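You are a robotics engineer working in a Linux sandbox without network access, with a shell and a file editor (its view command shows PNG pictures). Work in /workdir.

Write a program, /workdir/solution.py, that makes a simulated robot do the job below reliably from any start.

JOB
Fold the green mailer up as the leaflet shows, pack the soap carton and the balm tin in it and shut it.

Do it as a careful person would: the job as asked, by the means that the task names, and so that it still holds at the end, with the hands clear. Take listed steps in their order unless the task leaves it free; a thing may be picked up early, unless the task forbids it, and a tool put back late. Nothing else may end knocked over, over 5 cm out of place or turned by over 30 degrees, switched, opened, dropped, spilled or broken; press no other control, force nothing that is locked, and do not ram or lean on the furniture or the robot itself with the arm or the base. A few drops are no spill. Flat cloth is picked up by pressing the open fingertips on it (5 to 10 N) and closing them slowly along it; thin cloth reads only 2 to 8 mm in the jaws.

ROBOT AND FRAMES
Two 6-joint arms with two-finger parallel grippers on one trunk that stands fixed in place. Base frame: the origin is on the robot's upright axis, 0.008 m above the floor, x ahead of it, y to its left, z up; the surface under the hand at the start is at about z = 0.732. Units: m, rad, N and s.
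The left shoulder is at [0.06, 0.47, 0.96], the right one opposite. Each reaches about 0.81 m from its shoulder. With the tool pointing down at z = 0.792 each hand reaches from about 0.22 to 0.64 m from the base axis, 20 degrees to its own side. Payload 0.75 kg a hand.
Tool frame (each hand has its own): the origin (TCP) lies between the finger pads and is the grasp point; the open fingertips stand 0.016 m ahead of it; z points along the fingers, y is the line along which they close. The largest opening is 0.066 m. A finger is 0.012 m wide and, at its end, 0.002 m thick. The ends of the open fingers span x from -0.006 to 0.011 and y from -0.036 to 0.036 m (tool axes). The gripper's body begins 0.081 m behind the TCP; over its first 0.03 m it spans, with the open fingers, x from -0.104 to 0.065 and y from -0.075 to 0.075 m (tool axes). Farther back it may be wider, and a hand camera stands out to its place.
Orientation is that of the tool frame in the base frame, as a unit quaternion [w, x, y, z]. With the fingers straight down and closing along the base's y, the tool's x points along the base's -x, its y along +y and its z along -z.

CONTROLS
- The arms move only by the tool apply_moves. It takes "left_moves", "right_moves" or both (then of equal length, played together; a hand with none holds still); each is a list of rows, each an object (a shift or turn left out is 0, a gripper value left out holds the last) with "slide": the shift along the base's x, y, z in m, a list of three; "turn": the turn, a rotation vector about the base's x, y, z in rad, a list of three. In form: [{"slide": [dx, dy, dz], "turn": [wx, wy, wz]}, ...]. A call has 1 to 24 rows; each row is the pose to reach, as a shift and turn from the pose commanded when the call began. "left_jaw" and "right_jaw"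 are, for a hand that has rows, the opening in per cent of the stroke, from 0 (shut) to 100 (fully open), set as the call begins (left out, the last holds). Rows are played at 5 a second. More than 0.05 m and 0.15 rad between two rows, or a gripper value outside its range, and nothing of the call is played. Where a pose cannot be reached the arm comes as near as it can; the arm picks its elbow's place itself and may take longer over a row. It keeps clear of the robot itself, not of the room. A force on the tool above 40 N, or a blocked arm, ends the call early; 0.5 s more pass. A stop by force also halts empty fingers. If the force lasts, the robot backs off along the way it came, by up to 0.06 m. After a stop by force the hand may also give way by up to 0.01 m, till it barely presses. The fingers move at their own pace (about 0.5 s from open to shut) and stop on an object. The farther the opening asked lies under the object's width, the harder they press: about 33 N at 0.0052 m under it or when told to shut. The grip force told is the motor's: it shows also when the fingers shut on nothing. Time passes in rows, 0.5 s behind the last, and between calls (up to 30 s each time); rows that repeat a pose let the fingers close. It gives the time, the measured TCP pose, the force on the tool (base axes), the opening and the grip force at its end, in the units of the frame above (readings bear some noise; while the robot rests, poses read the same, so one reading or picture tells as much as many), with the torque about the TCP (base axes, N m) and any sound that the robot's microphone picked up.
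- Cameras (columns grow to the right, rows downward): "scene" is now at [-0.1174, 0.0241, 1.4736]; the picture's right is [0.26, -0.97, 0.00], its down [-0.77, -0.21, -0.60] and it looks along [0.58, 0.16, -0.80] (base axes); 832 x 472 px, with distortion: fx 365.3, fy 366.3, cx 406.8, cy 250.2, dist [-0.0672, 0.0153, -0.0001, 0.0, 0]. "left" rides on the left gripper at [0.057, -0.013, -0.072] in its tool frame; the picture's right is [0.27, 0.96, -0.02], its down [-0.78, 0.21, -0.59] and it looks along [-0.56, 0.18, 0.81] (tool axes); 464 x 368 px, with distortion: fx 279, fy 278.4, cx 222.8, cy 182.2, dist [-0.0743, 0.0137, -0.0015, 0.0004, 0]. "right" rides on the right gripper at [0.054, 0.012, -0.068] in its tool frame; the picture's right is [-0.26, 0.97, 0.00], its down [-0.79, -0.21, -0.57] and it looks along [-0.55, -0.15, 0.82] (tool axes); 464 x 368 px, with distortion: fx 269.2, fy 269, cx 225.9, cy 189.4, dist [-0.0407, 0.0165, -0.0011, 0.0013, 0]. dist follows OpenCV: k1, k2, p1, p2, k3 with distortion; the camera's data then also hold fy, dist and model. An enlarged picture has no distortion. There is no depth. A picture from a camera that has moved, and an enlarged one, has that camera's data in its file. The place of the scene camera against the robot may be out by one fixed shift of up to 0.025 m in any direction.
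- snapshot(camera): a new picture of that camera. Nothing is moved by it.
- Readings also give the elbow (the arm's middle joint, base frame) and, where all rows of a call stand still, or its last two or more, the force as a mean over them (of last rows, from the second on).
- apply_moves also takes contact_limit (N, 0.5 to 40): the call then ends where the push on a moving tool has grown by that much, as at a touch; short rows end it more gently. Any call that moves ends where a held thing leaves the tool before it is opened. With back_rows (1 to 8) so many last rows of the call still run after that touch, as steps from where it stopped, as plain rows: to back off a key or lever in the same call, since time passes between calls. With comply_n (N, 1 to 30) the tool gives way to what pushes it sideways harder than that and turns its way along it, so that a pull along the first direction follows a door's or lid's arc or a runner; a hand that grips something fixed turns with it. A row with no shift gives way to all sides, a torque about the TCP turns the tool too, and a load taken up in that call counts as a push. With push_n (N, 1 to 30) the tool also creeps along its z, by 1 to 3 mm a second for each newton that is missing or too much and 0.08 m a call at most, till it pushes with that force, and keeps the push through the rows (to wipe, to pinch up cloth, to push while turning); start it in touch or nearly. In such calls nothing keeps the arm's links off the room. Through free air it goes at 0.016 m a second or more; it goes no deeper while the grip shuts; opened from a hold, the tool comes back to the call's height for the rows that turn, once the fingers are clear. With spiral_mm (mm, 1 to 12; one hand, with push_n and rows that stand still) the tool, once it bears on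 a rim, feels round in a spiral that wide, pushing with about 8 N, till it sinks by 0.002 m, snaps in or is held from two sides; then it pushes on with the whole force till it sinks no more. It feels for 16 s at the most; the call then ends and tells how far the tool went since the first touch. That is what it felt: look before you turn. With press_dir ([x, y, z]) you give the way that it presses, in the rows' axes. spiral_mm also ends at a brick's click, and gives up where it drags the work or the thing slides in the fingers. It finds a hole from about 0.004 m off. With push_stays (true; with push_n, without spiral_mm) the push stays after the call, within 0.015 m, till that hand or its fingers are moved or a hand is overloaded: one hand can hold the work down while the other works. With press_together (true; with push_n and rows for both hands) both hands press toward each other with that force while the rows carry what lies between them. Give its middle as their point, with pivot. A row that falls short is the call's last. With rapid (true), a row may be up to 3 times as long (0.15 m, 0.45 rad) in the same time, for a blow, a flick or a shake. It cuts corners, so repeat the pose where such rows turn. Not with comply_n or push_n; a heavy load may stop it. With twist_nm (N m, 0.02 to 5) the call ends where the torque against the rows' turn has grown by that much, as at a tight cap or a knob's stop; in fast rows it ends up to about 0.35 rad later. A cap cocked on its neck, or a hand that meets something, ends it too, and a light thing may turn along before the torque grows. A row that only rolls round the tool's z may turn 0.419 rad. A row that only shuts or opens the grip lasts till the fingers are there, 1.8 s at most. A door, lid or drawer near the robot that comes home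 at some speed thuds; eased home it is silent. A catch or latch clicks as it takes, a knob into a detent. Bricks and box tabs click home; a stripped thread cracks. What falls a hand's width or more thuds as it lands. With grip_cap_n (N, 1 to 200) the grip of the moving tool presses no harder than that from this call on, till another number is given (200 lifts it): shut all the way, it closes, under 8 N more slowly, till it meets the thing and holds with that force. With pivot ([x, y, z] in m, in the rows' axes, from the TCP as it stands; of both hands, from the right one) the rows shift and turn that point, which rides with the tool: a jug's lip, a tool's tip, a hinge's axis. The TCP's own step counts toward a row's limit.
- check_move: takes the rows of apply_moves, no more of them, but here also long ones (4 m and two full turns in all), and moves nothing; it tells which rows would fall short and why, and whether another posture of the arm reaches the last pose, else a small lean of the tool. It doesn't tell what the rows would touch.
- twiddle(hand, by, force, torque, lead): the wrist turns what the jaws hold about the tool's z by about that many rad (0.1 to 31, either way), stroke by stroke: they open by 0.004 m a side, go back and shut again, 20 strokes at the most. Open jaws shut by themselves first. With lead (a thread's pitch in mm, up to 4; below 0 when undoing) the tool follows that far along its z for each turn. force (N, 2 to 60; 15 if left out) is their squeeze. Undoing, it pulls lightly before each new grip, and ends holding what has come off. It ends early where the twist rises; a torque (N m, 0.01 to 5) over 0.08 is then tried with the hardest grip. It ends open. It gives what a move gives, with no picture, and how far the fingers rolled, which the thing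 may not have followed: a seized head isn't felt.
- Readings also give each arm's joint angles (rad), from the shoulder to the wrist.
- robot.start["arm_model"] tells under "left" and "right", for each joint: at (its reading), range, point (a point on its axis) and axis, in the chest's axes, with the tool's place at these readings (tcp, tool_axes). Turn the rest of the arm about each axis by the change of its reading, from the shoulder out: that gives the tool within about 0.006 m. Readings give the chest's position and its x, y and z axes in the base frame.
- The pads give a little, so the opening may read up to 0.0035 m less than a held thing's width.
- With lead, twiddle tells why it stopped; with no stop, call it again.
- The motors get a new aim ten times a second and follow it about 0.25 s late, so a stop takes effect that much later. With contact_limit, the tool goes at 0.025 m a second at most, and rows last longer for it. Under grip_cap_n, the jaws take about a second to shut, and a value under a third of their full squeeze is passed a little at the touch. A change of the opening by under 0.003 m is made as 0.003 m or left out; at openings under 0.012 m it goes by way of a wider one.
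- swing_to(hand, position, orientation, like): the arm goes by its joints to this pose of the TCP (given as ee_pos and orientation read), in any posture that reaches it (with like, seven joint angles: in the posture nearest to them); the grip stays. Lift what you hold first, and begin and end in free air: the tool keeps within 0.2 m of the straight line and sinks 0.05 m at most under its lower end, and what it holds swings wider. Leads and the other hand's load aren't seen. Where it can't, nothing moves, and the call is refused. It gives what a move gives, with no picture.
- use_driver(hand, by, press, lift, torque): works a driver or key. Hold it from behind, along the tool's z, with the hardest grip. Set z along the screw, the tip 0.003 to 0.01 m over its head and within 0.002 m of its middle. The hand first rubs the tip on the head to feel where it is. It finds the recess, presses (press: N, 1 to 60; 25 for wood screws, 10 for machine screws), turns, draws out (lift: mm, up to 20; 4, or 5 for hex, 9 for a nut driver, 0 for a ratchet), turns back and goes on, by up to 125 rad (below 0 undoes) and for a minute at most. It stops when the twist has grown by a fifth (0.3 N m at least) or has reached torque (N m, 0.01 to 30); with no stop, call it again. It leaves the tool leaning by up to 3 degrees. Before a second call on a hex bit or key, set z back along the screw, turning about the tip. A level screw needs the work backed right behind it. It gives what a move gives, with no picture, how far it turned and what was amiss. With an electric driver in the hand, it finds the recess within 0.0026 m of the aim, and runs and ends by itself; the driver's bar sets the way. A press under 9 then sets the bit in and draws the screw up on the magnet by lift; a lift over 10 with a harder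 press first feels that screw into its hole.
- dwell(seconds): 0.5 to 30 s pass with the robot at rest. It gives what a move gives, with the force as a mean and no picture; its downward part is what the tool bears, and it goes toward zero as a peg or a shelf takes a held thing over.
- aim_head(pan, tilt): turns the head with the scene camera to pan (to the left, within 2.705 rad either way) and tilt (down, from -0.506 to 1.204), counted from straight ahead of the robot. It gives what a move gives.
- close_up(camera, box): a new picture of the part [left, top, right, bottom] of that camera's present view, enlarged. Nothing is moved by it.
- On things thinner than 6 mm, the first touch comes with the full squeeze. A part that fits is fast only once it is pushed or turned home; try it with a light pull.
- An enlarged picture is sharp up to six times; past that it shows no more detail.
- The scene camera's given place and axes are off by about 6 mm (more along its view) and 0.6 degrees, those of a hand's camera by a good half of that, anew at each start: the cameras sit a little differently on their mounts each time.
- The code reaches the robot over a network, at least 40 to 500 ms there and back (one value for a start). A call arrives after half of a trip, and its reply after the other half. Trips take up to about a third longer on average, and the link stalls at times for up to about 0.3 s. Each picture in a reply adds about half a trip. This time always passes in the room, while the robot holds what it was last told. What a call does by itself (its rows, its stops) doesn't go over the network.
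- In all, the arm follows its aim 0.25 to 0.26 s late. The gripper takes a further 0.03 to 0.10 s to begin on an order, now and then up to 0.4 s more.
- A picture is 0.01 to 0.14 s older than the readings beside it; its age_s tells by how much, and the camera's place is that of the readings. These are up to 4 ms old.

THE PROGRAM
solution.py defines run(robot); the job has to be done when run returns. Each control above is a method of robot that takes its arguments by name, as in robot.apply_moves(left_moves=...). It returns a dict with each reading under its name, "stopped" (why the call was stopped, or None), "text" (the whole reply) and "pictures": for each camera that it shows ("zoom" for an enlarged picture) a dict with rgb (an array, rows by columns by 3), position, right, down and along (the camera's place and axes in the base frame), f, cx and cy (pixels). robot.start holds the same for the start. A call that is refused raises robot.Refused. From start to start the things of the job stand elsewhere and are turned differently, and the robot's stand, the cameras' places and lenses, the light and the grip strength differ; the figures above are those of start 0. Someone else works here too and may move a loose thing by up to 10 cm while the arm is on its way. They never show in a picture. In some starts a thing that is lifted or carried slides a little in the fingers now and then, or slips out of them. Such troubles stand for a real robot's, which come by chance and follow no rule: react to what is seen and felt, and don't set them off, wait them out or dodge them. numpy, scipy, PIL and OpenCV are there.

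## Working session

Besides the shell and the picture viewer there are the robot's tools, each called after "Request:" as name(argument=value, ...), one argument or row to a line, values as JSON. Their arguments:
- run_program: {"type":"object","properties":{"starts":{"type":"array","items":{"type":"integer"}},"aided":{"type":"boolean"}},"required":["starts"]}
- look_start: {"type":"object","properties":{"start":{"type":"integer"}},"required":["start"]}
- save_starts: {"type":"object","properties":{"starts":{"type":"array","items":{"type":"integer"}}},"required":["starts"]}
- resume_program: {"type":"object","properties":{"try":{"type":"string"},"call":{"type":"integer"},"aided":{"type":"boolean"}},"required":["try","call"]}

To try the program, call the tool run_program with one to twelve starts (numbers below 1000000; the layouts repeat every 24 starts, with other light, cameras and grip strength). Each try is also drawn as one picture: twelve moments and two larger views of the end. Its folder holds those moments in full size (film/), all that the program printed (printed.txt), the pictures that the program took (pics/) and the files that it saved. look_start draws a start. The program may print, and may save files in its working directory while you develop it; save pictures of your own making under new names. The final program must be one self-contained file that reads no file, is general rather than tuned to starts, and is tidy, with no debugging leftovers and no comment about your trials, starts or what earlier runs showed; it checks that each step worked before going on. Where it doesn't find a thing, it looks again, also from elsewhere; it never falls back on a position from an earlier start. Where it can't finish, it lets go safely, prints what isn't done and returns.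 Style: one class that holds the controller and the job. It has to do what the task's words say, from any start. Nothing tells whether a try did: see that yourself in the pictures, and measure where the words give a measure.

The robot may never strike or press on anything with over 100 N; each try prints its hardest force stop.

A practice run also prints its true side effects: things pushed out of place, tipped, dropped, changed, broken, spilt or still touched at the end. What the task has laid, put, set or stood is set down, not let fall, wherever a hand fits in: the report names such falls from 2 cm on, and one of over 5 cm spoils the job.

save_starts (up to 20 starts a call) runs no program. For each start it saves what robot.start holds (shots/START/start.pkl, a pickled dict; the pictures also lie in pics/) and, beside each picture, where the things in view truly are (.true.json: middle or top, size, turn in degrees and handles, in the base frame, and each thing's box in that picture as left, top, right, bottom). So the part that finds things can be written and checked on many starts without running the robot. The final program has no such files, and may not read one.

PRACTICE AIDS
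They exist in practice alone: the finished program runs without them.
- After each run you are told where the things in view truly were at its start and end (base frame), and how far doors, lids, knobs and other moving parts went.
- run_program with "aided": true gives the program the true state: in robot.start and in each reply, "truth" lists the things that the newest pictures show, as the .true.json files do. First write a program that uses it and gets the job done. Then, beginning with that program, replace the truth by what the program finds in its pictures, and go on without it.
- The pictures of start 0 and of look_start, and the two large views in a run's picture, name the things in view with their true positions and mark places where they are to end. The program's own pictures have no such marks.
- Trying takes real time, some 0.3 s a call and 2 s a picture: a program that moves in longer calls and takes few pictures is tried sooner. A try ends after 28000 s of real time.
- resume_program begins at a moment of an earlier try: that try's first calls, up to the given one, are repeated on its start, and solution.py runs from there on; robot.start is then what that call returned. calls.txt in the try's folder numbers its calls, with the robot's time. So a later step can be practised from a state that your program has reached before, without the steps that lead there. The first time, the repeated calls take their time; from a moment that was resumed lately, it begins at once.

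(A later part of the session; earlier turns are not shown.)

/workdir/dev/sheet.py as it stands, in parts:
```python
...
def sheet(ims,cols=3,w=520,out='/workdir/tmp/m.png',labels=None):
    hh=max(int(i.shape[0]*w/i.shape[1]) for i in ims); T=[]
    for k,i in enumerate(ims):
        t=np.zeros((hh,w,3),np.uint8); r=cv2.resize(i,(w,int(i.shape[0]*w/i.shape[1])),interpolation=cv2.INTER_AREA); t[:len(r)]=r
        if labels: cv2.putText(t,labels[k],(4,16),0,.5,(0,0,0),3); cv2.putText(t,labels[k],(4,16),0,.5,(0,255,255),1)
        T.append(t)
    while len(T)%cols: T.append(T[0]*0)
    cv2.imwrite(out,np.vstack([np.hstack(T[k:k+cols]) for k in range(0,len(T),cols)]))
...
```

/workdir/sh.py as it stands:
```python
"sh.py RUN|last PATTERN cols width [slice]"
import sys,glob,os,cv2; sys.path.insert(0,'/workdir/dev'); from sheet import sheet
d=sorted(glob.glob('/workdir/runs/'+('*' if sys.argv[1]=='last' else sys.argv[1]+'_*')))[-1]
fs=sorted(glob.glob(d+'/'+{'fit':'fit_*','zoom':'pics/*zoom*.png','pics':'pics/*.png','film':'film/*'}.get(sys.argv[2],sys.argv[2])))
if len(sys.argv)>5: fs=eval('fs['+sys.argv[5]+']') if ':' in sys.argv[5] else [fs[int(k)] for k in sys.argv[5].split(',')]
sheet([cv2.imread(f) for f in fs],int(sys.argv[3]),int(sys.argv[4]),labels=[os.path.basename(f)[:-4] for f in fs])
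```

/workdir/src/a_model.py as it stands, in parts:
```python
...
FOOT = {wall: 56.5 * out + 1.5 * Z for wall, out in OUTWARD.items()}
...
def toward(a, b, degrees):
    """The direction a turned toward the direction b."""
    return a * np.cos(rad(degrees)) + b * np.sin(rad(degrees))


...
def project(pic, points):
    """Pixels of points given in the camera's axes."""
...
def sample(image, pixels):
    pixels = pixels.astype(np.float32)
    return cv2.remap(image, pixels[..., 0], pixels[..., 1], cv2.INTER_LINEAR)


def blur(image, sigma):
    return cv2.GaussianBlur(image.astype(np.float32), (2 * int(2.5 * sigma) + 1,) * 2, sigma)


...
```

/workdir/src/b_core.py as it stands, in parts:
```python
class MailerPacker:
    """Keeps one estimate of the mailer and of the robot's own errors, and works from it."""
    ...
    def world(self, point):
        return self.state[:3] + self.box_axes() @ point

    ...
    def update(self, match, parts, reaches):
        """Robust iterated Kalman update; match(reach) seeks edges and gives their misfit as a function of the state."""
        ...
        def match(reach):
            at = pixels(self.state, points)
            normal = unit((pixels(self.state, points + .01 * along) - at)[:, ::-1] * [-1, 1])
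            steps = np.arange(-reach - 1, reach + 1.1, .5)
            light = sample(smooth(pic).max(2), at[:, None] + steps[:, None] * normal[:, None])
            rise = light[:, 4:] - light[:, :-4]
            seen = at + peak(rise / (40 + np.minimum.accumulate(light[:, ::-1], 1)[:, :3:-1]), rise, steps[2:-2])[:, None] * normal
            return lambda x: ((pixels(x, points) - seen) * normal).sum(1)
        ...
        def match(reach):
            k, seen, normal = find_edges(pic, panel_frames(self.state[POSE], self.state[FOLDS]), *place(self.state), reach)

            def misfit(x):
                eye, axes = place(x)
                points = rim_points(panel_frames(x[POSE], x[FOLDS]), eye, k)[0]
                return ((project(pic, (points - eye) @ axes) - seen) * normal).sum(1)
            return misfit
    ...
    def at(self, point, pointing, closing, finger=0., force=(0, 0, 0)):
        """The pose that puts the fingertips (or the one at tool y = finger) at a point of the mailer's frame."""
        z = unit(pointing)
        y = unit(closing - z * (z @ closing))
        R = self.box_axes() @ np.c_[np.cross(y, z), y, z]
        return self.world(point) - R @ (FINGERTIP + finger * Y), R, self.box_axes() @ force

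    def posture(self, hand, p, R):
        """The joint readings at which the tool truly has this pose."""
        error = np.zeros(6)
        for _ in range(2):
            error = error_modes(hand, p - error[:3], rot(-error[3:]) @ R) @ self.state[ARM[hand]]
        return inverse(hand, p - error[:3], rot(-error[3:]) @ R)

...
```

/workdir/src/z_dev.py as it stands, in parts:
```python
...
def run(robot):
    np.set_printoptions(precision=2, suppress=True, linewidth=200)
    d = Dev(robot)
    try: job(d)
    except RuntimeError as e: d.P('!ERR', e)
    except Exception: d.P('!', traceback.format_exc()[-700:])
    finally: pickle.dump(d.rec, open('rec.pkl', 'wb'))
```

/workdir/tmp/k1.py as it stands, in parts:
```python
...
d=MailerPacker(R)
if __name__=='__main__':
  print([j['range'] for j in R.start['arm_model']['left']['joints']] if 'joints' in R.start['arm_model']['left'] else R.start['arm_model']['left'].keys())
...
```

Request:
run_program(
  starts=[0,1,3,5],
  aided=true,
)

```text
start 0: the program ran to its end; ended at 296 s after 147 calls; force stops 0; side effects: order box front is still touched; order box right back ear is still touched; picture: runs/077_start0/film.png
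truly, at the start (base frame, m): green mailer middle [0.363, 0.258, 0.734], turned -64.0 degrees; soap carton middle [0.342, -0.065, 0.75], turned 96.0 degrees; green mailer inside top [0.367, 0.26, 0.735], turned -64.0 degrees; balm tin middle [0.441, -0.099, 0.749], turned 28.0 degrees; green mailer left back ear middle [0.392, 0.399, 0.734], turned to 0.0 degrees (shut 90.0, open 0.0); green mailer left lid wing middle [0.475, 0.428, 0.734], turned to 0.0 degrees (shut 90.0, open 0.0); green mailer left outer wall middle [0.309, 0.371, 0.734], turned to -0.0 degrees (shut 90.0, open 0.0); green mailer left wall top middle [0.294, 0.402, 0.734], turned to 0.0 degrees (shut 90.0, open 0.0); green mailer left inner wall middle [0.279, 0.433, 0.734], turned to 0.0 degrees (shut 90.0, open 0.0); green mailer back wall middle [0.443, 0.296, 0.734], turned to -0.0 degrees (shut 90.0, open 0.0); green mailer lid middle [0.521, 0.333, 0.734], turned to -0.0 degrees (shut 90.0, open 0.0); green mailer left front ear middle [0.235, 0.324, 0.734], turned to -0.0 degrees (shut 90.0, open 0.0); order board middle [0.377, -0.089, 0.736], turned -105.0 degrees; green mailer tuck flap middle [0.595, 0.369, 0.734], turned to -0.0 degrees (shut 90.0, open 0.0); green mailer front wall middle [0.284, 0.22, 0.734], turned to 0.0 degrees (shut 90.0, open 0.0); green mailer right back ear middle [0.491, 0.192, 0.734], turned to 0.0 degrees (shut 90.0, open 0.0)
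truly, at the end (base frame, m): green mailer middle [0.376, 0.231, 0.735], turned -113.0 degrees; soap carton middle [0.342, -0.065, 0.75], turned 96.0 degrees; green mailer inside top [0.379, 0.229, 0.736], turned -113.0 degrees; balm tin middle [0.441, -0.099, 0.749], turned 28.0 degrees; green mailer front wall middle [0.323, 0.253, 0.766], turned to 89.4 degrees (shut 90.0, open 0.0); green mailer right back ear middle [0.399, 0.095, 0.758], turned to -1.3 degrees (shut 90.0, open 0.0); green mailer right lid wing middle [0.452, 0.083, 0.828], turned to 1.0 degrees (shut 90.0, open 0.0); green mailer left front ear middle [0.369, 0.359, 0.765], turned to -1.2 degrees (shut 90.0, open 0.0); green mailer right outer wall middle [0.326, 0.116, 0.735], turned to 0.6 degrees (shut 90.0, open 0.0); green mailer back wall middle [0.445, 0.2, 0.76], turned to 52.1 degrees (shut 90.0, open 0.0); green mailer lid middle [0.494, 0.179, 0.828], turned to -0.1 degrees (shut 90.0, open 0.0); green mailer right wall top middle [0.312, 0.084, 0.735], turned to 1.1 degrees (shut 90.0, open 0.0); green mailer left outer wall middle [0.425, 0.345, 0.735], turned to 0.0 degrees (shut 90.0, open 0.0); green mailer right front ear middle [0.277, 0.148, 0.765], turned to -1.2 degrees (shut 90.0, open 0.0); green mailer right inner wall middle [0.299, 0.052, 0.736], turned to 0.1 degrees (shut 90.0, open 0.0); green mailer left wall top middle [0.439, 0.377, 0.735], turned to -0.0 degrees (shut 90.0, open 0.0)
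truly, parts that move: green mailer left back ear turns from 90 (shut) to 0 (open) degrees: 0 at the start, 0 to 0.1 on the way, 0 at the end; green mailer left lid wing turns from 90 (shut) to 0 (open) degrees: 0 at the start, 0 to 0.1 on the way, 0 at the end; green mailer left outer wall turns from 90 (shut) to 0 (open) degrees: -0 at the start, -0.3 to 0.7 on the way, 0 at the end; green mailer left wall top turns from 90 (shut) to 0 (open) degrees: 0 at the start, -0.1 to 0.4 on the way, -0 at the end; green mailer left inner wall turns from 90 (shut) to 0 (open) degrees: 0 at the start, 0 to 0 on the way, 0 at the end; green mailer back wall turns from 90 (shut) to 0 (open) degrees: -0 at the start, -0 to 110.8 on the way, 52.1 at the end; green mailer lid turns from 90 (shut) to 0 (open) degrees: -0 at the start, -0.2 to 11.7 on the way, -0.1 at the end; green mailer left front ear turns from 90 (shut) to 0 (open) degrees: -0 at the start, -7.3 to -0 on the way, -1.2 at the end
[ WARN:0@50.406] global loadsave.cpp:1063 imwrite_ Unsupported depth image for selected encoder is fallbacked to CV_8U.

start 1: the program ran to its end; ended at 80 s after 44 calls; force stops 0; side effects: none; picture: runs/077_start1/film.png
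truly, at the start (base frame, m): green mailer middle [0.377, 0.041, 0.738], turned -134.0 degrees; soap carton middle [0.357, -0.359, 0.754], turned -40.0 degrees; green mailer inside top [0.38, 0.038, 0.74], turned -134.0 degrees; balm tin middle [0.383, -0.293, 0.753], turned 168.0 degrees; order board middle [0.377, -0.323, 0.741], turned -40.0 degrees; green mailer front wall middle [0.314, 0.102, 0.738], turned to 0.0 degrees (shut 90.0, open 0.0); green mailer right outer wall middle [0.29, -0.049, 0.738], turned to -0.0 degrees (shut 90.0, open 0.0); green mailer right front ear middle [0.235, 0.019, 0.738], turned to -0.0 degrees (shut 90.0, open 0.0); green mailer back wall middle [0.441, -0.021, 0.738], turned to -0.0 degrees (shut 90.0, open 0.0); green mailer left front ear middle [0.395, 0.184, 0.738], turned to -0.0 degrees (shut 90.0, open 0.0); green mailer left outer wall middle [0.464, 0.131, 0.738], turned to -0.0 degrees (shut 90.0, open 0.0); green mailer right wall top middle [0.266, -0.074, 0.738], turned to 0.0 degrees (shut 90.0, open 0.0); green mailer right back ear middle [0.36, -0.102, 0.738], turned to 0.0 degrees (shut 90.0, open 0.0); green mailer left back ear middle [0.52, 0.063, 0.738], turned to 0.0 degrees (shut 90.0, open 0.0); green mailer left wall top middle [0.489, 0.156, 0.738], turned to 0.0 degrees (shut 90.0, open 0.0); green mailer right inner wall middle [0.242, -0.099, 0.738], turned to 0.0 degrees (shut 90.0, open 0.0)
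truly, at the end (base frame, m): green mailer middle [0.304, 0.214, 0.738], turned -124.0 degrees; soap carton middle [0.357, -0.359, 0.754], turned -40.0 degrees; green mailer inside top [0.307, 0.212, 0.74], turned -124.0 degrees; balm tin middle [0.383, -0.293, 0.753], turned 168.0 degrees; green mailer left outer wall middle [0.374, 0.317, 0.738], turned to 0.0 degrees (shut 90.0, open 0.0); green mailer left back ear middle [0.44, 0.26, 0.738], turned to 0.0 degrees (shut 90.0, open 0.0); green mailer left wall top middle [0.394, 0.346, 0.738], turned to 0.0 degrees (shut 90.0, open 0.0); green mailer back wall middle [0.377, 0.164, 0.738], turned to -0.0 degrees (shut 90.0, open 0.0); green mailer left front ear middle [0.297, 0.358, 0.738], turned to 0.0 degrees (shut 90.0, open 0.0); green mailer front wall middle [0.231, 0.263, 0.738], turned to 0.0 degrees (shut 90.0, open 0.0); green mailer left inner wall middle [0.413, 0.374, 0.738], turned to -0.0 degrees (shut 90.0, open 0.0); green mailer left lid wing middle [0.508, 0.202, 0.738], turned to 0.0 degrees (shut 90.0, open 0.0); green mailer lid middle [0.448, 0.115, 0.738], turned to 0.0 degrees (shut 90.0, open 0.0); green mailer right outer wall middle [0.233, 0.111, 0.738], turned to 0.0 degrees (shut 90.0, open 0.0); green mailer right back ear middle [0.31, 0.07, 0.738], turned to 0.0 degrees (shut 90.0, open 0.0); green mailer right front ear middle [0.167, 0.168, 0.738], turned to 0.0 degrees (shut 90.0, open 0.0)
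truly, parts that move: green mailer front wall turns from 90 (shut) to 0 (open) degrees: 0 at the start, 0 to 0 on the way, 0 at the end; green mailer right outer wall turns from 90 (shut) to 0 (open) degrees: -0 at the start, -0 to -0 on the way, 0 at the end; green mailer right front ear turns from 90 (shut) to 0 (open) degrees: -0 at the start, -0 to -0 on the way, 0 at the end; green mailer back wall turns from 90 (shut) to 0 (open) degrees: -0 at the start, -0 to -0 on the way, -0 at the end; green mailer left front ear turns from 90 (shut) to 0 (open) degrees: -0 at the start, -0 to -0 on the way, 0 at the end; green mailer left outer wall turns from 90 (shut) to 0 (open) degrees: -0 at the start, -0 to -0 on the way, 0 at the end; green mailer right wall top turns from 90 (shut) to 0 (open) degrees: 0 at the start, 0 to 0 on the way, -0 at the end; green mailer right back ear turns from 90 (shut) to 0 (open) degrees: 0 at the start, 0 to 0 on the way, 0 at the end
[ WARN:0@51.783] global loadsave.cpp:1063 imwrite_ Unsupported depth image for selected encoder is fallbacked to CV_8U.

start 3: the program ran to its end; ended at 554 s after 233 calls; force stops 0; side effects: order box front is still touched; picture: runs/077_start3/film.png
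truly, at the start (base frame, m): green mailer middle [0.297, 0.154, 0.738], turned -77.0 degrees; soap carton middle [0.519, -0.045, 0.753], turned -124.0 degrees; green mailer inside top [0.301, 0.155, 0.739], turned -77.0 degrees; balm tin middle [0.6, -0.1, 0.753], turned -105.0 degrees; green mailer left back ear middle [0.355, 0.286, 0.738], turned to 0.0 degrees (shut 90.0, open 0.0); green mailer left outer wall middle [0.268, 0.276, 0.738], turned to -0.0 degrees (shut 90.0, open 0.0); green mailer back wall middle [0.383, 0.175, 0.738], turned to -0.0 degrees (shut 90.0, open 0.0); green mailer left wall top middle [0.26, 0.31, 0.738], turned to 0.0 degrees (shut 90.0, open 0.0); green mailer left lid wing middle [0.443, 0.298, 0.738], turned to 0.0 degrees (shut 90.0, open 0.0); green mailer left inner wall middle [0.252, 0.343, 0.738], turned to 0.0 degrees (shut 90.0, open 0.0); green mailer lid middle [0.467, 0.195, 0.738], turned to -0.0 degrees (shut 90.0, open 0.0); green mailer front wall middle [0.212, 0.134, 0.738], turned to 0.0 degrees (shut 90.0, open 0.0); green mailer right back ear middle [0.408, 0.063, 0.738], turned to 0.0 degrees (shut 90.0, open 0.0); green mailer tuck flap middle [0.548, 0.214, 0.738], turned to -0.0 degrees (shut 90.0, open 0.0); green mailer right lid wing middle [0.492, 0.093, 0.738], turned to 0.0 degrees (shut 90.0, open 0.0); green mailer right outer wall middle [0.327, 0.033, 0.738], turned to -0.0 degrees (shut 90.0, open 0.0)
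truly, at the end (base frame, m): green mailer middle [0.368, 0.173, 0.739], turned -91.0 degrees; soap carton middle [0.519, -0.045, 0.753], turned -124.0 degrees; green mailer inside top [0.372, 0.173, 0.741], turned -91.0 degrees; balm tin middle [0.6, -0.1, 0.753], turned -105.0 degrees; green mailer left front ear middle [0.339, 0.262, 0.769], turned to 93.1 degrees (shut 90.0, open 0.0); green mailer front wall middle [0.312, 0.174, 0.771], turned to 89.4 degrees (shut 90.0, open 0.0); green mailer right inner wall middle [0.364, -0.021, 0.744], turned to 0.8 degrees (shut 90.0, open 0.0); green mailer left back ear middle [0.409, 0.265, 0.772], turned to 83.4 degrees (shut 90.0, open 0.0); green mailer left outer wall middle [0.371, 0.298, 0.738], turned to 0.7 degrees (shut 90.0, open 0.0); green mailer right wall top middle [0.364, 0.013, 0.742], turned to 1.2 degrees (shut 90.0, open 0.0); green mailer right lid wing middle [0.439, 0.068, 0.858], turned to 19.9 degrees (shut 90.0, open 0.0); green mailer right back ear middle [0.409, 0.067, 0.774], turned to 51.6 degrees (shut 90.0, open 0.0); green mailer right outer wall middle [0.365, 0.048, 0.741], turned to 0.5 degrees (shut 90.0, open 0.0); green mailer back wall middle [0.431, 0.171, 0.77], turned to 78.7 degrees (shut 90.0, open 0.0); green mailer right front ear middle [0.308, 0.059, 0.771], turned to -1.2 degrees (shut 90.0, open 0.0); green mailer lid middle [0.449, 0.172, 0.855], turned to -0.8 degrees (shut 90.0, open 0.0)
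truly, parts that move: green mailer left back ear turns from 90 (shut) to 0 (open) degrees: 0 at the start, -1.7 to 140.9 on the way, 83.4 at the end; green mailer left outer wall turns from 90 (shut) to 0 (open) degrees: -0 at the start, -0.2 to 3.4 on the way, 0.7 at the end; green mailer back wall turns from 90 (shut) to 0 (open) degrees: -0 at the start, -0 to 135.7 on the way, 78.7 at the end; green mailer left wall top turns from 90 (shut) to 0 (open) degrees: 0 at the start, 0 to 0.3 on the way, 0 at the end; green mailer left lid wing turns from 90 (shut) to 0 (open) degrees: 0 at the start, 0 to 0.2 on the way, 0.2 at the end; green mailer left inner wall turns from 90 (shut) to 0 (open) degrees: 0 at the start, 0 to 0.1 on the way, 0.1 at the end; green mailer lid turns from 90 (shut) to 0 (open) degrees: -0 at the start, -0.8 to 9.7 on the way, -0.8 at the end; green mailer front wall turns from 90 (shut) to 0 (open) degrees: 0 at the start, 0 to 139.6 on the way, 89.4 at the end
[ WARN:0@57.174] global loadsave.cpp:1063 imwrite_ Unsupported depth image for selected encoder is fallbacked to CV_8U.

start 5: the program ran to its end; ended at 76 s after 43 calls; force stops 0; side effects: none; picture: runs/077_start5/film.png
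truly, at the start (base frame, m): green mailer middle [0.331, -0.008, 0.732], turned -118.0 degrees; soap carton middle [0.214, -0.327, 0.748], turned -6.0 degrees; green mailer inside top [0.335, -0.009, 0.733], turned -118.0 degrees; balm tin middle [0.306, -0.348, 0.748], turned 36.0 degrees; green mailer front wall middle [0.254, 0.034, 0.732], turned to 0.0 degrees (shut 90.0, open 0.0); order board middle [0.271, -0.326, 0.734], turned -105.0 degrees; green mailer left front ear middle [0.309, 0.135, 0.732], turned to -0.0 degrees (shut 90.0, open 0.0); green mailer right front ear middle [0.201, -0.068, 0.732], turned to -0.0 degrees (shut 90.0, open 0.0); green mailer left outer wall middle [0.39, 0.103, 0.732], turned to -0.0 degrees (shut 90.0, open 0.0); green mailer back wall middle [0.409, -0.049, 0.732], turned to -0.0 degrees (shut 90.0, open 0.0); green mailer right outer wall middle [0.272, -0.118, 0.732], turned to -0.0 degrees (shut 90.0, open 0.0); green mailer left wall top middle [0.406, 0.134, 0.732], turned to 0.0 degrees (shut 90.0, open 0.0); green mailer right wall top middle [0.256, -0.149, 0.732], turned to 0.0 degrees (shut 90.0, open 0.0); green mailer left back ear middle [0.462, 0.053, 0.732], turned to 0.0 degrees (shut 90.0, open 0.0); green mailer right lid wing middle [0.436, -0.183, 0.732], turned to 0.0 degrees (shut 90.0, open 0.0); green mailer right back ear middle [0.354, -0.15, 0.732], turned to 0.0 degrees (shut 90.0, open 0.0)
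truly, at the end (base frame, m): green mailer middle [0.292, 0.203, 0.732], turned -113.0 degrees; soap carton middle [0.214, -0.327, 0.748], turned -6.0 degrees; green mailer inside top [0.295, 0.201, 0.733], turned -113.0 degrees; balm tin middle [0.306, -0.348, 0.748], turned 36.0 degrees; green mailer left outer wall middle [0.34, 0.318, 0.732], turned to 0.0 degrees (shut 90.0, open 0.0); green mailer left back ear middle [0.416, 0.276, 0.732], turned to 0.0 degrees (shut 90.0, open 0.0); green mailer left wall top middle [0.353, 0.35, 0.732], turned to 0.0 degrees (shut 90.0, open 0.0); green mailer back wall middle [0.373, 0.169, 0.732], turned to -0.0 degrees (shut 90.0, open 0.0); green mailer left inner wall middle [0.366, 0.382, 0.732], turned to 0.0 degrees (shut 90.0, open 0.0); green mailer left front ear middle [0.256, 0.342, 0.732], turned to 0.0 degrees (shut 90.0, open 0.0); green mailer front wall middle [0.211, 0.236, 0.732], turned to 0.0 degrees (shut 90.0, open 0.0); green mailer left lid wing middle [0.493, 0.233, 0.732], turned to 0.0 degrees (shut 90.0, open 0.0); green mailer lid middle [0.453, 0.136, 0.732], turned to 0.0 degrees (shut 90.0, open 0.0); green mailer right back ear middle [0.328, 0.063, 0.732], turned to 0.0 degrees (shut 90.0, open 0.0); green mailer right outer wall middle [0.244, 0.087, 0.732], turned to 0.0 degrees (shut 90.0, open 0.0); green mailer right front ear middle [0.167, 0.13, 0.732], turned to 0.0 degrees (shut 90.0, open 0.0)
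truly, parts that move: green mailer front wall turns from 90 (shut) to 0 (open) degrees: 0 at the start, 0 to 0 on the way, 0 at the end; green mailer left front ear turns from 90 (shut) to 0 (open) degrees: -0 at the start, -0 to -0 on the way, 0 at the end; green mailer right front ear turns from 90 (shut) to 0 (open) degrees: -0 at the start, -0 to -0 on the way, 0 at the end; green mailer left outer wall turns from 90 (shut) to 0 (open) degrees: -0 at the start, -0 to -0 on the way, 0 at the end; green mailer back wall turns from 90 (shut) to 0 (open) degrees: -0 at the start, -0 to -0 on the way, -0 at the end; green mailer right outer wall turns from 90 (shut) to 0 (open) degrees: -0 at the start, -0 to -0 on the way, 0 at the end; green mailer left wall top turns from 90 (shut) to 0 (open) degrees: 0 at the start, 0 to 0 on the way, 0 at the end; green mailer right wall top turns from 90 (shut) to 0 (open) degrees: 0 at the start, 0 to 0 on the way, 0 at the end
[ WARN:0@53.782] global loadsave.cpp:1063 imwrite_ Unsupported depth image for selected encoder is fallbacked to CV_8U.
```

```bash
cd /workdir; for d in $(ls -d runs/* | tail -4); do echo "## $d"; grep -E '!' $d/log.txt | grep -v 'held thing' | cut -c1-200; grep '=====' $d/log.txt | tail -1; done
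```

```text
## runs/077_start0
131 hand!NOFIT 38/91 [0. 0. 0.]
147 !ERR the fingers are caught at the back wall
139 ===== fold_front
## runs/077_start1
44 !NOFIT 14/33 323,209,736,-63 off -19,5,0,-61 t0 
44 !ERR the mailer is not where it should be
34 ===== survey
## runs/077_start3
5 hand!NOFIT 0/0 [0. 0. 0.]
233 !ERR the right back ear does not stay folded
214 ===== fold_ear_left_front
## runs/077_start5
43 !ERR the mailer is still out of reach
34 ===== survey
```

```bash
cd /workdir && cat > lg <<'EOF'
#!/bin/bash
# lg RUN_startN from to [width]
awk -v a=$2 -v b=$3 '$1>=a && $1<=b' /workdir/runs/${1/_/_start}/log.txt | cut -c1-${4:-170}
EOF
sed -i "s/else sys.argv\[1\]+'_\*'/else sys.argv[1].replace('_','_start')/" sh.py
./lg 077_1 35 44; ./lg 077_5 35 44;  ./lg 077_0 140 147; ./lg 077_3 222 233
```

```text
36 swing l -19,58,68 e1,-2,-2 F-4,-24,1 w66.0 g0 M377,41,-134,t0 
37 fetch l -20,60,13 e0,0,0 F0,1,3 w66.0 g0 M377,41,-134,t0 
38 fetch l -21,60,4 e-1,0,1 F-1,-7,7 w66.0 g0 M377,41,-134,t0 
40 carry l -16,61,4 e4,1,1 F8,7,4 w65.7 g0 M304,214,-124,t0 
41 withdraw l -19,62,77 e1,2,-1 F0,-1,-8 w66.0 g0 M304,214,-124,t0 
44 !NOFIT 14/33 323,209,736,-63 off -19,5,0,-61 t0 
44 !ERR the mailer is not where it should be
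35 swing l -18,56,67 e2,-4,-3 F-10,-19,2 w66.1 g0 M331,-8,-118,t0 
36 fetch l -22,62,14 e-2,2,1 F2,3,4 w66.1 g0 M331,-8,-118,t0 
37 fetch l -23,62,4 e-3,2,1 F5,10,7 w66.1 g0 M332,-8,-118,t0 
39 carry l -14,61,3 e6,1,0 F7,7,3 w65.8 g0 M292,202,-113,t0 
40 withdraw l -20,64,77 e0,4,-1 F0,0,-8 w66.1 g0 M292,203,-113,t0 
43 fit 176/186 293,207,730,-112 off -1,-4,0,-1 t0 
43 !ERR the mailer is still out of reach
140 bend_wall l -23,-56,40 e2,1,-1 F6,10,-5 w1.8 g33 M398,236,-96,t0 b=36 f=90
141 carry l -24,-56,40 e1,1,-1 F3,11,-5 w1.8 g33 M377,232,-112,t1 b=36 f=89
142 swing r 161,126,82 e0,2,0 F18,-9,3 w60.3 g0 M377,232,-112,t1 b=36 f=89
143 fit 215/244 377,229,733,-112 off 0,3,1,0 t1 f=88 b=36 tuck=16
144 handfit 140/166 [-0.3  1.7  1.4]
145 take r 140,101,60 e-1,-4,0 F18,-8,5 w60.3 g0 M377,232,-112,t1 b=36 f=89
146 take r 110,85,48 e-5,4,16 F0,0,2 w60.3 g0 M377,232,-112,t1 b=38 f=89
147 jaws r 110,87,46 e-5,5,15 F-10,6,0 w1.8 g33 M376,231,-113,t0 b=52 f=89
147 !ERR the fingers are caught at the back wall
222 hold_for l -43,-60,44 e4,-4,-6 F5,-6,-2 w2.3 g28 M379,222,-101,t3 LbE=83 LfE=96 b=65 f=90
223 carry r 35,-63,52 e-7,-3,11 F-20,8,0 w1.9 g28 l -45,-62,46 e3,-5,-3 F6,8,-17 w2.1 g28 M362,178,-91,t4 LbE=83 LfE=94 Lo=3 b=65 f=89
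224 hold_for l -38,-55,42 e2,1,2 F-1,-2,-2 w1.9 g28 M368,171,-91,t2 LbE=83 LfE=93 b=65 f=90
225 jaws r 42,-57,46 e1,3,5 F-4,2,0 w35.0 g0 M368,172,-91,t2 LbE=83 LfE=93 b=65 f=90
226 withdraw r 92,-56,109 e-1,3,-3 F-12,7,-7 w35.0 g0 M368,172,-91,t2 LbE=83 LfE=93 b=65 f=90
227 swing r 175,98,69 e5,3,-3 F-2,2,4 w0.0 g22 M368,172,-91,t1 LbE=83 LfE=93 b=65 f=90
228 fit 170/225 365,183,734,-89 off 3,-11,4,-2 t1 f=89 b=63 tuck=23 LfE=96 LbE=84
229 sweep r 147,92,43 e-1,-3,-1 F11,-13,4 w0.0 g22 M368,172,-91,t1 LbE=83 LfE=93 b=65 f=90
230 sweep r 73,77,44 e16,25,4 F24,-10,6 w0.0 g22 M382,188,-81,t2 LbE=83 LfE=93 RW=36 RbE=85 b=87 f=90
232 sweep r 197,25,86 e0,-1,-4 F-11,10,-7 w0.0 g22 M368,173,-91,t1 LbE=83 LfE=93 RW=20 RbE=52 b=79 f=89
233 fit 188/214 364,183,734,-90 off 4,-10,3,-1 t1 f=89 b=77 tuck=20 LfE=106(#93) LbE=84 RbE=52 RW=0(#20)
233 !ERR the right back ear does not stay folded
```

```bash
cd /workdir && ./lg 077_3 160 221 130 | grep -E 'fit|sweep.*[0-9]{3} b=' ; grep -E '^ *146' -A1 runs/077_start0/calls.txt | cut -c1-300 | head -3; cat > tmp/q.py <<'EOF'
import sys; sys.dont_write_bytecode=True
sys.path.insert(0,'/workdir'); from solution import *
def load(run,mark):
    d=MailerPacker.__new__(MailerPacker); d.__dict__.update(pickle.loads(zlib.decompress(base64.b64decode(open(f"/workdir/runs/{run.replace('_','_start')}/mark_{mark}.txt").read())))); return d
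if __name__=='__main__':
    d=load('077_0','fold_front')
    for P,least,slope in (((377,229,733,-112),50,55),((365,215,733,-114),50,55),((360,205,733,-115),50,55),((360,205,733,-115),45,55)):
        d.state[:4]=P; up=toward(Y,Z,least)
        g=d.at(FOOT['back']+115*X+39*up,toward(-X,-up,slope),np.cross(X,up)); print(P,np.degrees(d.posture('right',*g[:2])).round(), d.world(np.array([226,54,0])).round(), d.world(np.array([226,-54,0])).round())
EOF
python3 tmp/q.py
```

```text
160 handfit 77/84 [0.1 1.  0.1]
162 fit 118/162 395,237,736,-94 off 2,-9,1,-2 t0 f=62 b=46 tuck=28
163 handfit 59/78 [0.3 2.3 1.1]
175 fit 188/199 377,228,736,-113 off 3,-9,2,-1 t0 f=88 b=37 tuck=20
176 handfit 108/134 [-0.6  1.2 -0.3]
191 fit 241/257 373,229,734,-99 off 6,-10,2,-1 t0 f=83 b=76 tuck=22
193 fit 199/217 373,229,734,-99 off 6,-10,2,-1 t0 f=83 b=76 tuck=22
194 handfit 30/31 [-0.2 -0.2  0.5]
201 fit 180/190 375,229,734,-99 off 6,-10,2,-1 t0 f=89 b=74 tuck=22
203 sweep l -57,46,38 e0,2,0 F-2,-9,4 w0.0 g22 M382,218,-100,t0 LbE=141 b=64 f=89
206 fit 193/198 376,228,734,-99 off 6,-10,2,-1 t0 f=89 b=63 tuck=24 LbE=85
209 fit 196/201 376,228,734,-99 off 6,-10,2,-1 t0 f=90 b=63 tuck=24 LbE=85
211 sweep l -60,-33,32 e-3,2,-1 F-3,9,-7 w0.0 g22 M384,218,-101,t0 LbE=83 LfE=164 b=65 f=90
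214 fit 192/198 377,228,734,-100 off 7,-10,2,-1 t0 f=90 b=63 tuck=24 LfE=98 LbE=85
216 fit 182/188 377,228,734,-100 off 7,-10,2,-1 t0 f=90 b=63 tuck=24 LfE=97 LbE=85
217 handfit 43/50 [ 1.1 -1.8 -0.5]
146 294.6 s apply_moves
147 296.4 s apply_moves
(377, 229, 733, -112) [ 46.  70.  42.  53.  58. -38.] [342.  -1. 733.] [242.  40. 733.]
(365, 215, 733, -114) [ 46.  62.  58.  58.  52. -45.] [322. -13. 733.] [224.  31. 733.]
(360, 205, 733, -115) [ 46.  59.  65.  61.  49. -49.] [313. -23. 733.] [216.  23. 733.]
(360, 205, 733, -115) [ 44.  61.  62.  64.  53. -49.] [313. -23. 733.] [216.  23. 733.]
```

```bash
cd /workdir && python3 - <<'EOF'
import sys,glob,cv2; sys.path.insert(0,'/workdir/dev'); from sheet import sheet
ims=[]
for pat in ('top_*soap_360.png','top_*soap_130.png','top_*balm_130.png'):
    ims+=[cv2.imread(f) for f in sorted(glob.glob('runs/077_*/'+pat))]
sheet(ims,4,400)
EOF
```

```text
(no output)
```

View /workdir/tmp/m.png

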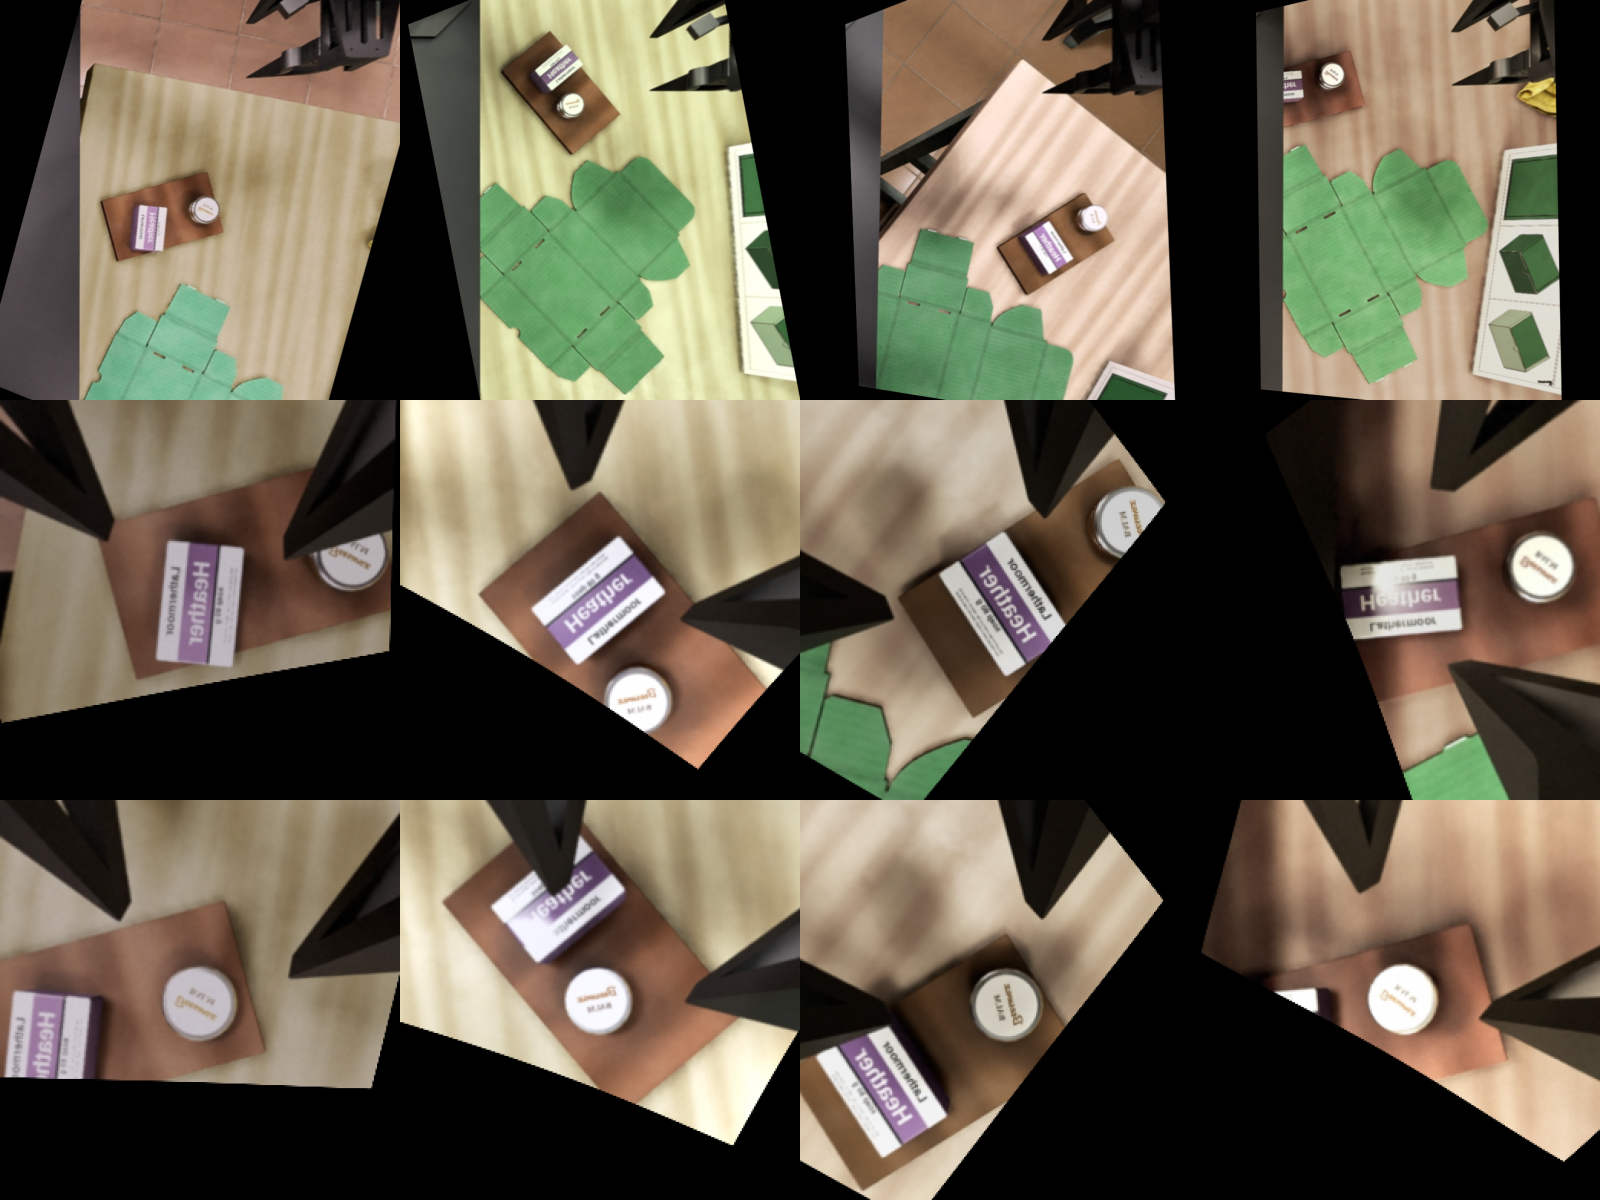

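```bash
cd /workdir && python3 - <<'EOF'
s=open('src/a_model.py').read()
s=s[:s.index("ITEMS = ")]+'''def label_shapes(name):
    """The white parts of an item's top, a pixel to the mm, in several sizes and turns."""
    y, x = np.mgrid[-52:53, -52:53]
    if name == TIN:
        return [(np.clip(radius - np.hypot(x, y), 0, 1), np.arange(0, 360, 20)) for radius in range(17, 26)]
    shapes = []
    for turn, size in product(range(0, 180, 3), (.93, 1.02)):
        along, across = np.abs(toward(x, y, turn)), np.abs(toward(y, -x, turn))
        inside = np.minimum(40 * size - along, 7.5 * size - np.abs(across - 18 * size))
        shapes.append((np.clip(inside, 0, 1), [turn, turn + 180]))
    return shapes


def match_label(rgb, name):
    """Where a top view best shows the outline of an item's label: the score, the pixel and the item's possible turns."""
    down, across = np.gradient(np.log(blur(rgb.min(2), 1) + 25))
    steep = np.hypot(down, across) + .025
    inward = -np.gradient(down / steep, axis=0) - np.gradient(across / steep, axis=1)
    red, green, blue = np.moveaxis(blur(rgb, 5), -1, 0)
    tinted = (blue > .7 * np.maximum(red, green)) & (green > 70) if name == TIN else np.minimum(red, blue) > 1.02 * green
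    found = []
    for shape, turns in label_shapes(name):
        _, score, _, pixel = cv2.minMaxLoc(cv2.filter2D(inward, -1, shape) * tinted)
        found.append((score / np.hypot(*np.gradient(shape)).sum(), pixel, turns))
    return max(found, key=lambda match: match[0])


'''
s=s.replace("NEAR = ","SOAP, TIN = 'soap carton', 'balm tin'\nBERTH = {SOAP: -30 * X, TIN: 31 * X}\nNEAR = ")
open('src/a_model.py','w').write(s)
EOF
cat > tmp/det.py <<'EOF'
import sys,glob,json,pickle,time; exec(open('/workdir/src/a_model.py').read())
def test(rgb,name,true,yaw):
    t=time.time(); s,p,turns=match_label(rgb,name); dt=time.time()-t
    m=np.zeros(rgb.shape[:2],np.uint8); cv2.circle(m,tuple(np.int32(true)),58 if name==SOAP else 38,1,-1)
    s2=match_label(cv2.inpaint(np.uint8(rgb),m,3,cv2.INPAINT_TELEA).astype(np.float32),name)[0]
    e=np.array(p)-true
    return f'{s:.2f}/{s2:.2f} e{e[0]:.0f},{e[1]:.0f}'+(f' a{(turns[0]-yaw+90)%180-90:.0f}' if name==SOAP else '')
for d in sorted(glob.glob('/workdir/runs/'+sys.argv[1]+'_*')):
    out=[]
    for l in open(d+'/log.txt'):
        w=l.split()
        if len(w)>2 and w[1]=='top':
            rgb=cv2.imread(f'{d}/top_{int(w[0]):03d}_{w[2]}_{w[3]}.png')[...,::-1].astype(np.float32)
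            out.append(w[2][0]+' '+test(rgb,SOAP if w[2]=='soap' else TIN,np.array(eval(w[4]+w[5])),float(w[6])))
    print(d[-7:],' | '.join(out))
if len(sys.argv)>2:
  for i in range(14):
    pic=pickle.load(open(f'/workdir/shots/{i}/start.pkl','rb'))['pictures']['scene']; T={t['name']:t for t in json.load(open(f'/workdir/shots/{i}/pics/000_scene.true.json'))['things']}
    mid=np.array([430,-120,T['green mailer']['centre'][2]*1000+26]); y,x=np.mgrid[-360:361,-360:361]
    rgb=sample(pic['rgb'].astype(np.float32),project(pic,(mid+np.dstack([x,y,0*x])-1000*np.array(pic['position']))@np.c_[pic['right'],pic['down'],pic['along']]))
    print(i,*[test(rgb,n,(np.array(T[n]['centre'])*1000-mid+360)[:2],T[n]['yaw']) for n in (SOAP,TIN)],sep=' | ')
EOF
time python3 tmp/det.py 077 x
```

```text
_start0 s 0.82/0.46 e1,-2 a0 | s 0.83/0.00 e0,2 a0 | b 0.83/0.69 e3,-2 | b 0.87/0.60 e0,2
_start1 s 0.80/0.00 e-2,1 a1 | s 0.86/0.08 e-1,1 a1 | b 0.86/0.60 e-1,-1 | b 0.90/0.56 e-1,1
_start3 s 0.83/0.39 e3,2 a1 | s 0.82/-0.00 e3,2 a1 | b 0.80/0.58 e3,5 | b 0.89/0.56 e4,3
_start5 s 0.38/0.16 e6,-4 a3 | s 0.59/0.00 e11,-3 a0 | b 0.89/0.70 e1,-3 | b 0.91/0.49 e2,0
0 | 0.80/0.34 e23,-2 a0 | 0.73/0.74 e26,-1
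1 | 0.61/0.00 e8,18 a1 | 0.85/0.74 e19,9
2 | 0.79/0.12 e9,-7 a0 | 0.86/0.86 e405,-55
3 | 0.75/0.32 e15,13 a1 | 0.73/0.63 e18,14
4 | 0.79/0.46 e23,-3 a0 | 0.81/0.73 e25,-4
5 | 0.40/-0.00 e18,-5 a0 | 0.83/0.69 e15,-6
6 | 0.77/0.48 e8,7 a-1 | 0.81/0.64 e5,8
7 | 0.74/0.00 e5,-7 a1 | 0.68/0.61 e5,-8
8 | 0.64/0.34 e27,-17 a-1 | 0.75/0.74 e20,-11
9 | 0.78/0.36 e19,-21 a-1 | 0.80/0.77 e11,-21
10 | 0.79/0.00 e-2,11 a0 | 0.81/0.58 e-7,12
11 | 0.71/0.38 e24,-13 a1 | 0.87/0.81 e21,-11
12 | 0.66/0.00 e7,4 a-1 | 0.84/0.69 e4,3
13 | 0.76/0.36 e11,-3 a-1 | 0.77/0.57 e7,-2
real	1m31.883s
user	1m31.469s
sys	0m0.412s
```

```bash
cd /workdir && cat > tmp/det2.py <<'EOF'
import sys,glob,json,pickle,time; exec(open('/workdir/src/a_model.py').read()); sys.path.insert(0,'/workdir/dev'); from sheet import sheet
D=[]
for d in sorted(glob.glob('/workdir/runs/077_*')):
    for l in open(d+'/log.txt'):
        w=l.split()
        if len(w)>2 and w[1]=='top' and w[2]=='balm': D.append((cv2.imread(f'{d}/top_{int(w[0]):03d}_{w[2]}_{w[3]}.png')[...,::-1].astype(np.float32),np.array(eval(w[4]+w[5]))))
for i in range(14):
    pic=pickle.load(open(f'/workdir/shots/{i}/start.pkl','rb'))['pictures']['scene']; T={t['name']:t for t in json.load(open(f'/workdir/shots/{i}/pics/000_scene.true.json'))['things']}
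    mid=np.array([430,-120,T['green mailer']['centre'][2]*1000+26]); y,x=np.mgrid[-360:361,-360:361]
    D.append((sample(pic['rgb'].astype(np.float32),project(pic,(mid+np.dstack([x,y,0*x])-1000*np.array(pic['position']))@np.c_[pic['right'],pic['down'],pic['along']])),(np.array(T[TIN]['centre'])*1000-mid+360)[:2]))
def smap(rgb,eps,k):
    down, across = np.gradient(np.log(blur(rgb.min(2), 1) + 25)) * (cv2.erode(rgb.max(2), np.ones((9, 9))) > 0)
    steep = np.hypot(down, across) + eps
    inward = -np.gradient(down / steep, axis=0) - np.gradient(across / steep, axis=1)
    inward -= k*blur(inward,4)
    red, green, blue = np.moveaxis(blur(rgb, 5), -1, 0)
    t=(blue > .7 * np.maximum(red, green)) & (green > 70)
    return np.max([cv2.filter2D(inward,-1,s)*t/np.hypot(*np.gradient(s)).sum() for s,_ in label_shapes(TIN)],0)
for eps,k in ((.025,0),(.06,0),(.025,1),(.06,1)):
    out=[];ims=[]
    for rgb,t in D:
        S=smap(rgb,eps,k); y,x=np.indices(S.shape); m=np.hypot(x-t[0],y-t[1])<32; out.append('%d/%d'%(100*S[m].max(),100*S[~m].max())); v,u=np.unravel_index((S*~m).argmax(),S.shape); ims.append(np.uint8(cv2.getRectSubPix(rgb,(80,80),(float(u),float(v)))[...,::-1]))
    print(eps,k,*out)
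    if (eps,k)==(.025,0): sheet(ims,11,100)
EOF
python3 tmp/det2.py
```

```text
0.025 0 83/69 87/57 85/59 89/53 80/57 88/53 89/69 90/43 73/60 85/57 79/85 73/56 80/55 83/68 80/64 68/60 74/64 80/65 81/58 87/61 83/67 76/56
0.06 0 70/57 75/40 72/47 80/45 66/44 78/45 78/56 81/35 59/45 73/45 66/62 57/45 66/44 71/55 68/48 53/44 60/48 66/49 68/42 77/50 71/57 62/44
0.025 1 41/32 48/26 39/27 49/32 35/28 50/28 40/32 54/18 30/32 33/24 37/29 24/28 38/30 30/28 31/29 22/20 27/27 25/27 29/27 36/29 33/22 24/30
0.06 1 35/28 42/20 32/24 44/26 28/22 42/22 36/27 48/14 24/26 27/20 32/23 18/22 32/24 25/23 27/23 16/15 22/21 21/20 24/22 31/24 29/19 20/24
```

View /workdir/tmp/m.png

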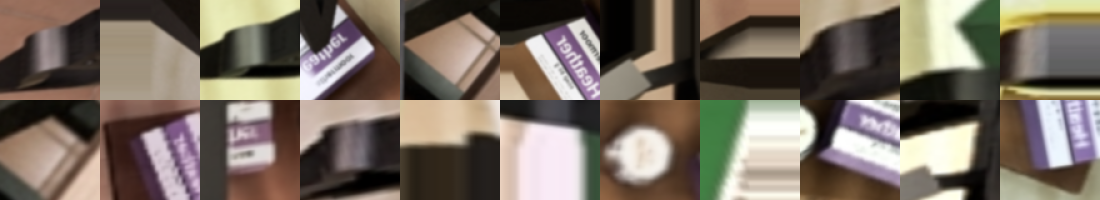

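```bash
cd /workdir && python3 - <<'EOF'
s=open('src/a_model.py').read()
s=s[:s.index("def match_label")]+'''def match_label(rgb, name):
    """Where a top view best shows the outline of an item's label: the score, the pixel and the item's possible turns."""
    slope = np.gradient(np.log(blur(rgb.min(2), 1) + 25)) * (cv2.erode(rgb.max(2), np.ones((9, 9))) > 0)
    slope /= np.hypot(*slope) + .025
    inward = -np.gradient(slope[0], axis=0) - np.gradient(slope[1], axis=1)
    red, green, blue = np.moveaxis(blur(rgb, 5), -1, 0)
    tinted = (blue > .65 * np.maximum(red, green)) & (green > 60) if name == TIN else np.minimum(red, blue) > 1.02 * green
    slope, found = np.pad(slope[0] + 1j * slope[1], 52), []
    for shape, turns in label_shapes(name):
        u, v = cv2.minMaxLoc(cv2.filter2D(inward, -1, shape) * tinted)[3]
        rim = np.dstack(np.gradient(blur(shape, 1))) @ [1, -1j]
        agreement = slope[v:v + 105, u:u + 105] * rim
        found.append(((np.abs(agreement) * np.exp(-8 * np.angle(agreement) ** 2)).sum() / np.abs(rim).sum(), (u, v), turns))
    return max(found, key=lambda match: match[0])


'''
open('src/a_model.py','w').write(s)
EOF
sed -i 's/58 if name==SOAP else 38/75 if name==SOAP else 55/' tmp/det.py; python3 tmp/det.py 077 x
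```

```text
_start0 s 0.71/0.31 e1,-2 a0 | s 0.72/0.02 e0,2 a0 | b 0.76/0.31 e3,-2 | b 0.81/0.19 e0,2
_start1 s 0.69/0.00 e-2,1 a1 | s 0.77/0.05 e-1,1 a1 | b 0.79/0.26 e-1,-1 | b 0.86/0.25 e-1,1
_start3 s 0.76/0.17 e3,2 a1 | s 0.70/0.18 e3,2 a1 | b 0.62/0.32 e6,4 | b 0.84/0.27 e5,5
_start5 s 0.29/0.00 e6,-3 a0 | s 0.46/0.12 e11,-2 a0 | b 0.83/0.33 e1,-3 | b 0.85/0.17 e2,0
0 | 0.58/0.26 e23,-2 a0 | 0.53/0.15 e26,-1
1 | 0.47/0.04 e8,18 a1 | 0.65/0.24 e24,6
2 | 0.66/0.07 e9,-7 a0 | 0.58/0.26 e13,-6
3 | 0.64/0.20 e15,13 a1 | 0.56/0.31 e19,13
4 | 0.61/0.36 e23,-3 a0 | 0.66/0.25 e25,-4
5 | 0.29/0.04 e18,-5 a0 | 0.72/0.35 e15,-6
6 | 0.60/0.36 e8,7 a-1 | 0.57/0.28 e5,8
7 | 0.64/0.08 e5,-7 a1 | 0.51/0.03 e5,-8
8 | 0.44/0.22 e27,-17 a2 | 0.55/0.20 e25,-14
9 | 0.71/0.19 e19,-21 a-1 | 0.63/0.29 e17,-22
10 | 0.67/0.03 e-2,11 a0 | 0.61/0.25 e-2,9
11 | 0.60/0.03 e24,-13 a1 | 0.75/0.34 e24,-14
12 | 0.51/0.08 e7,4 a-1 | 0.67/0.37 e4,3
13 | 0.68/0.28 e11,-3 a-1 | 0.62/0.27 e9,-4
```

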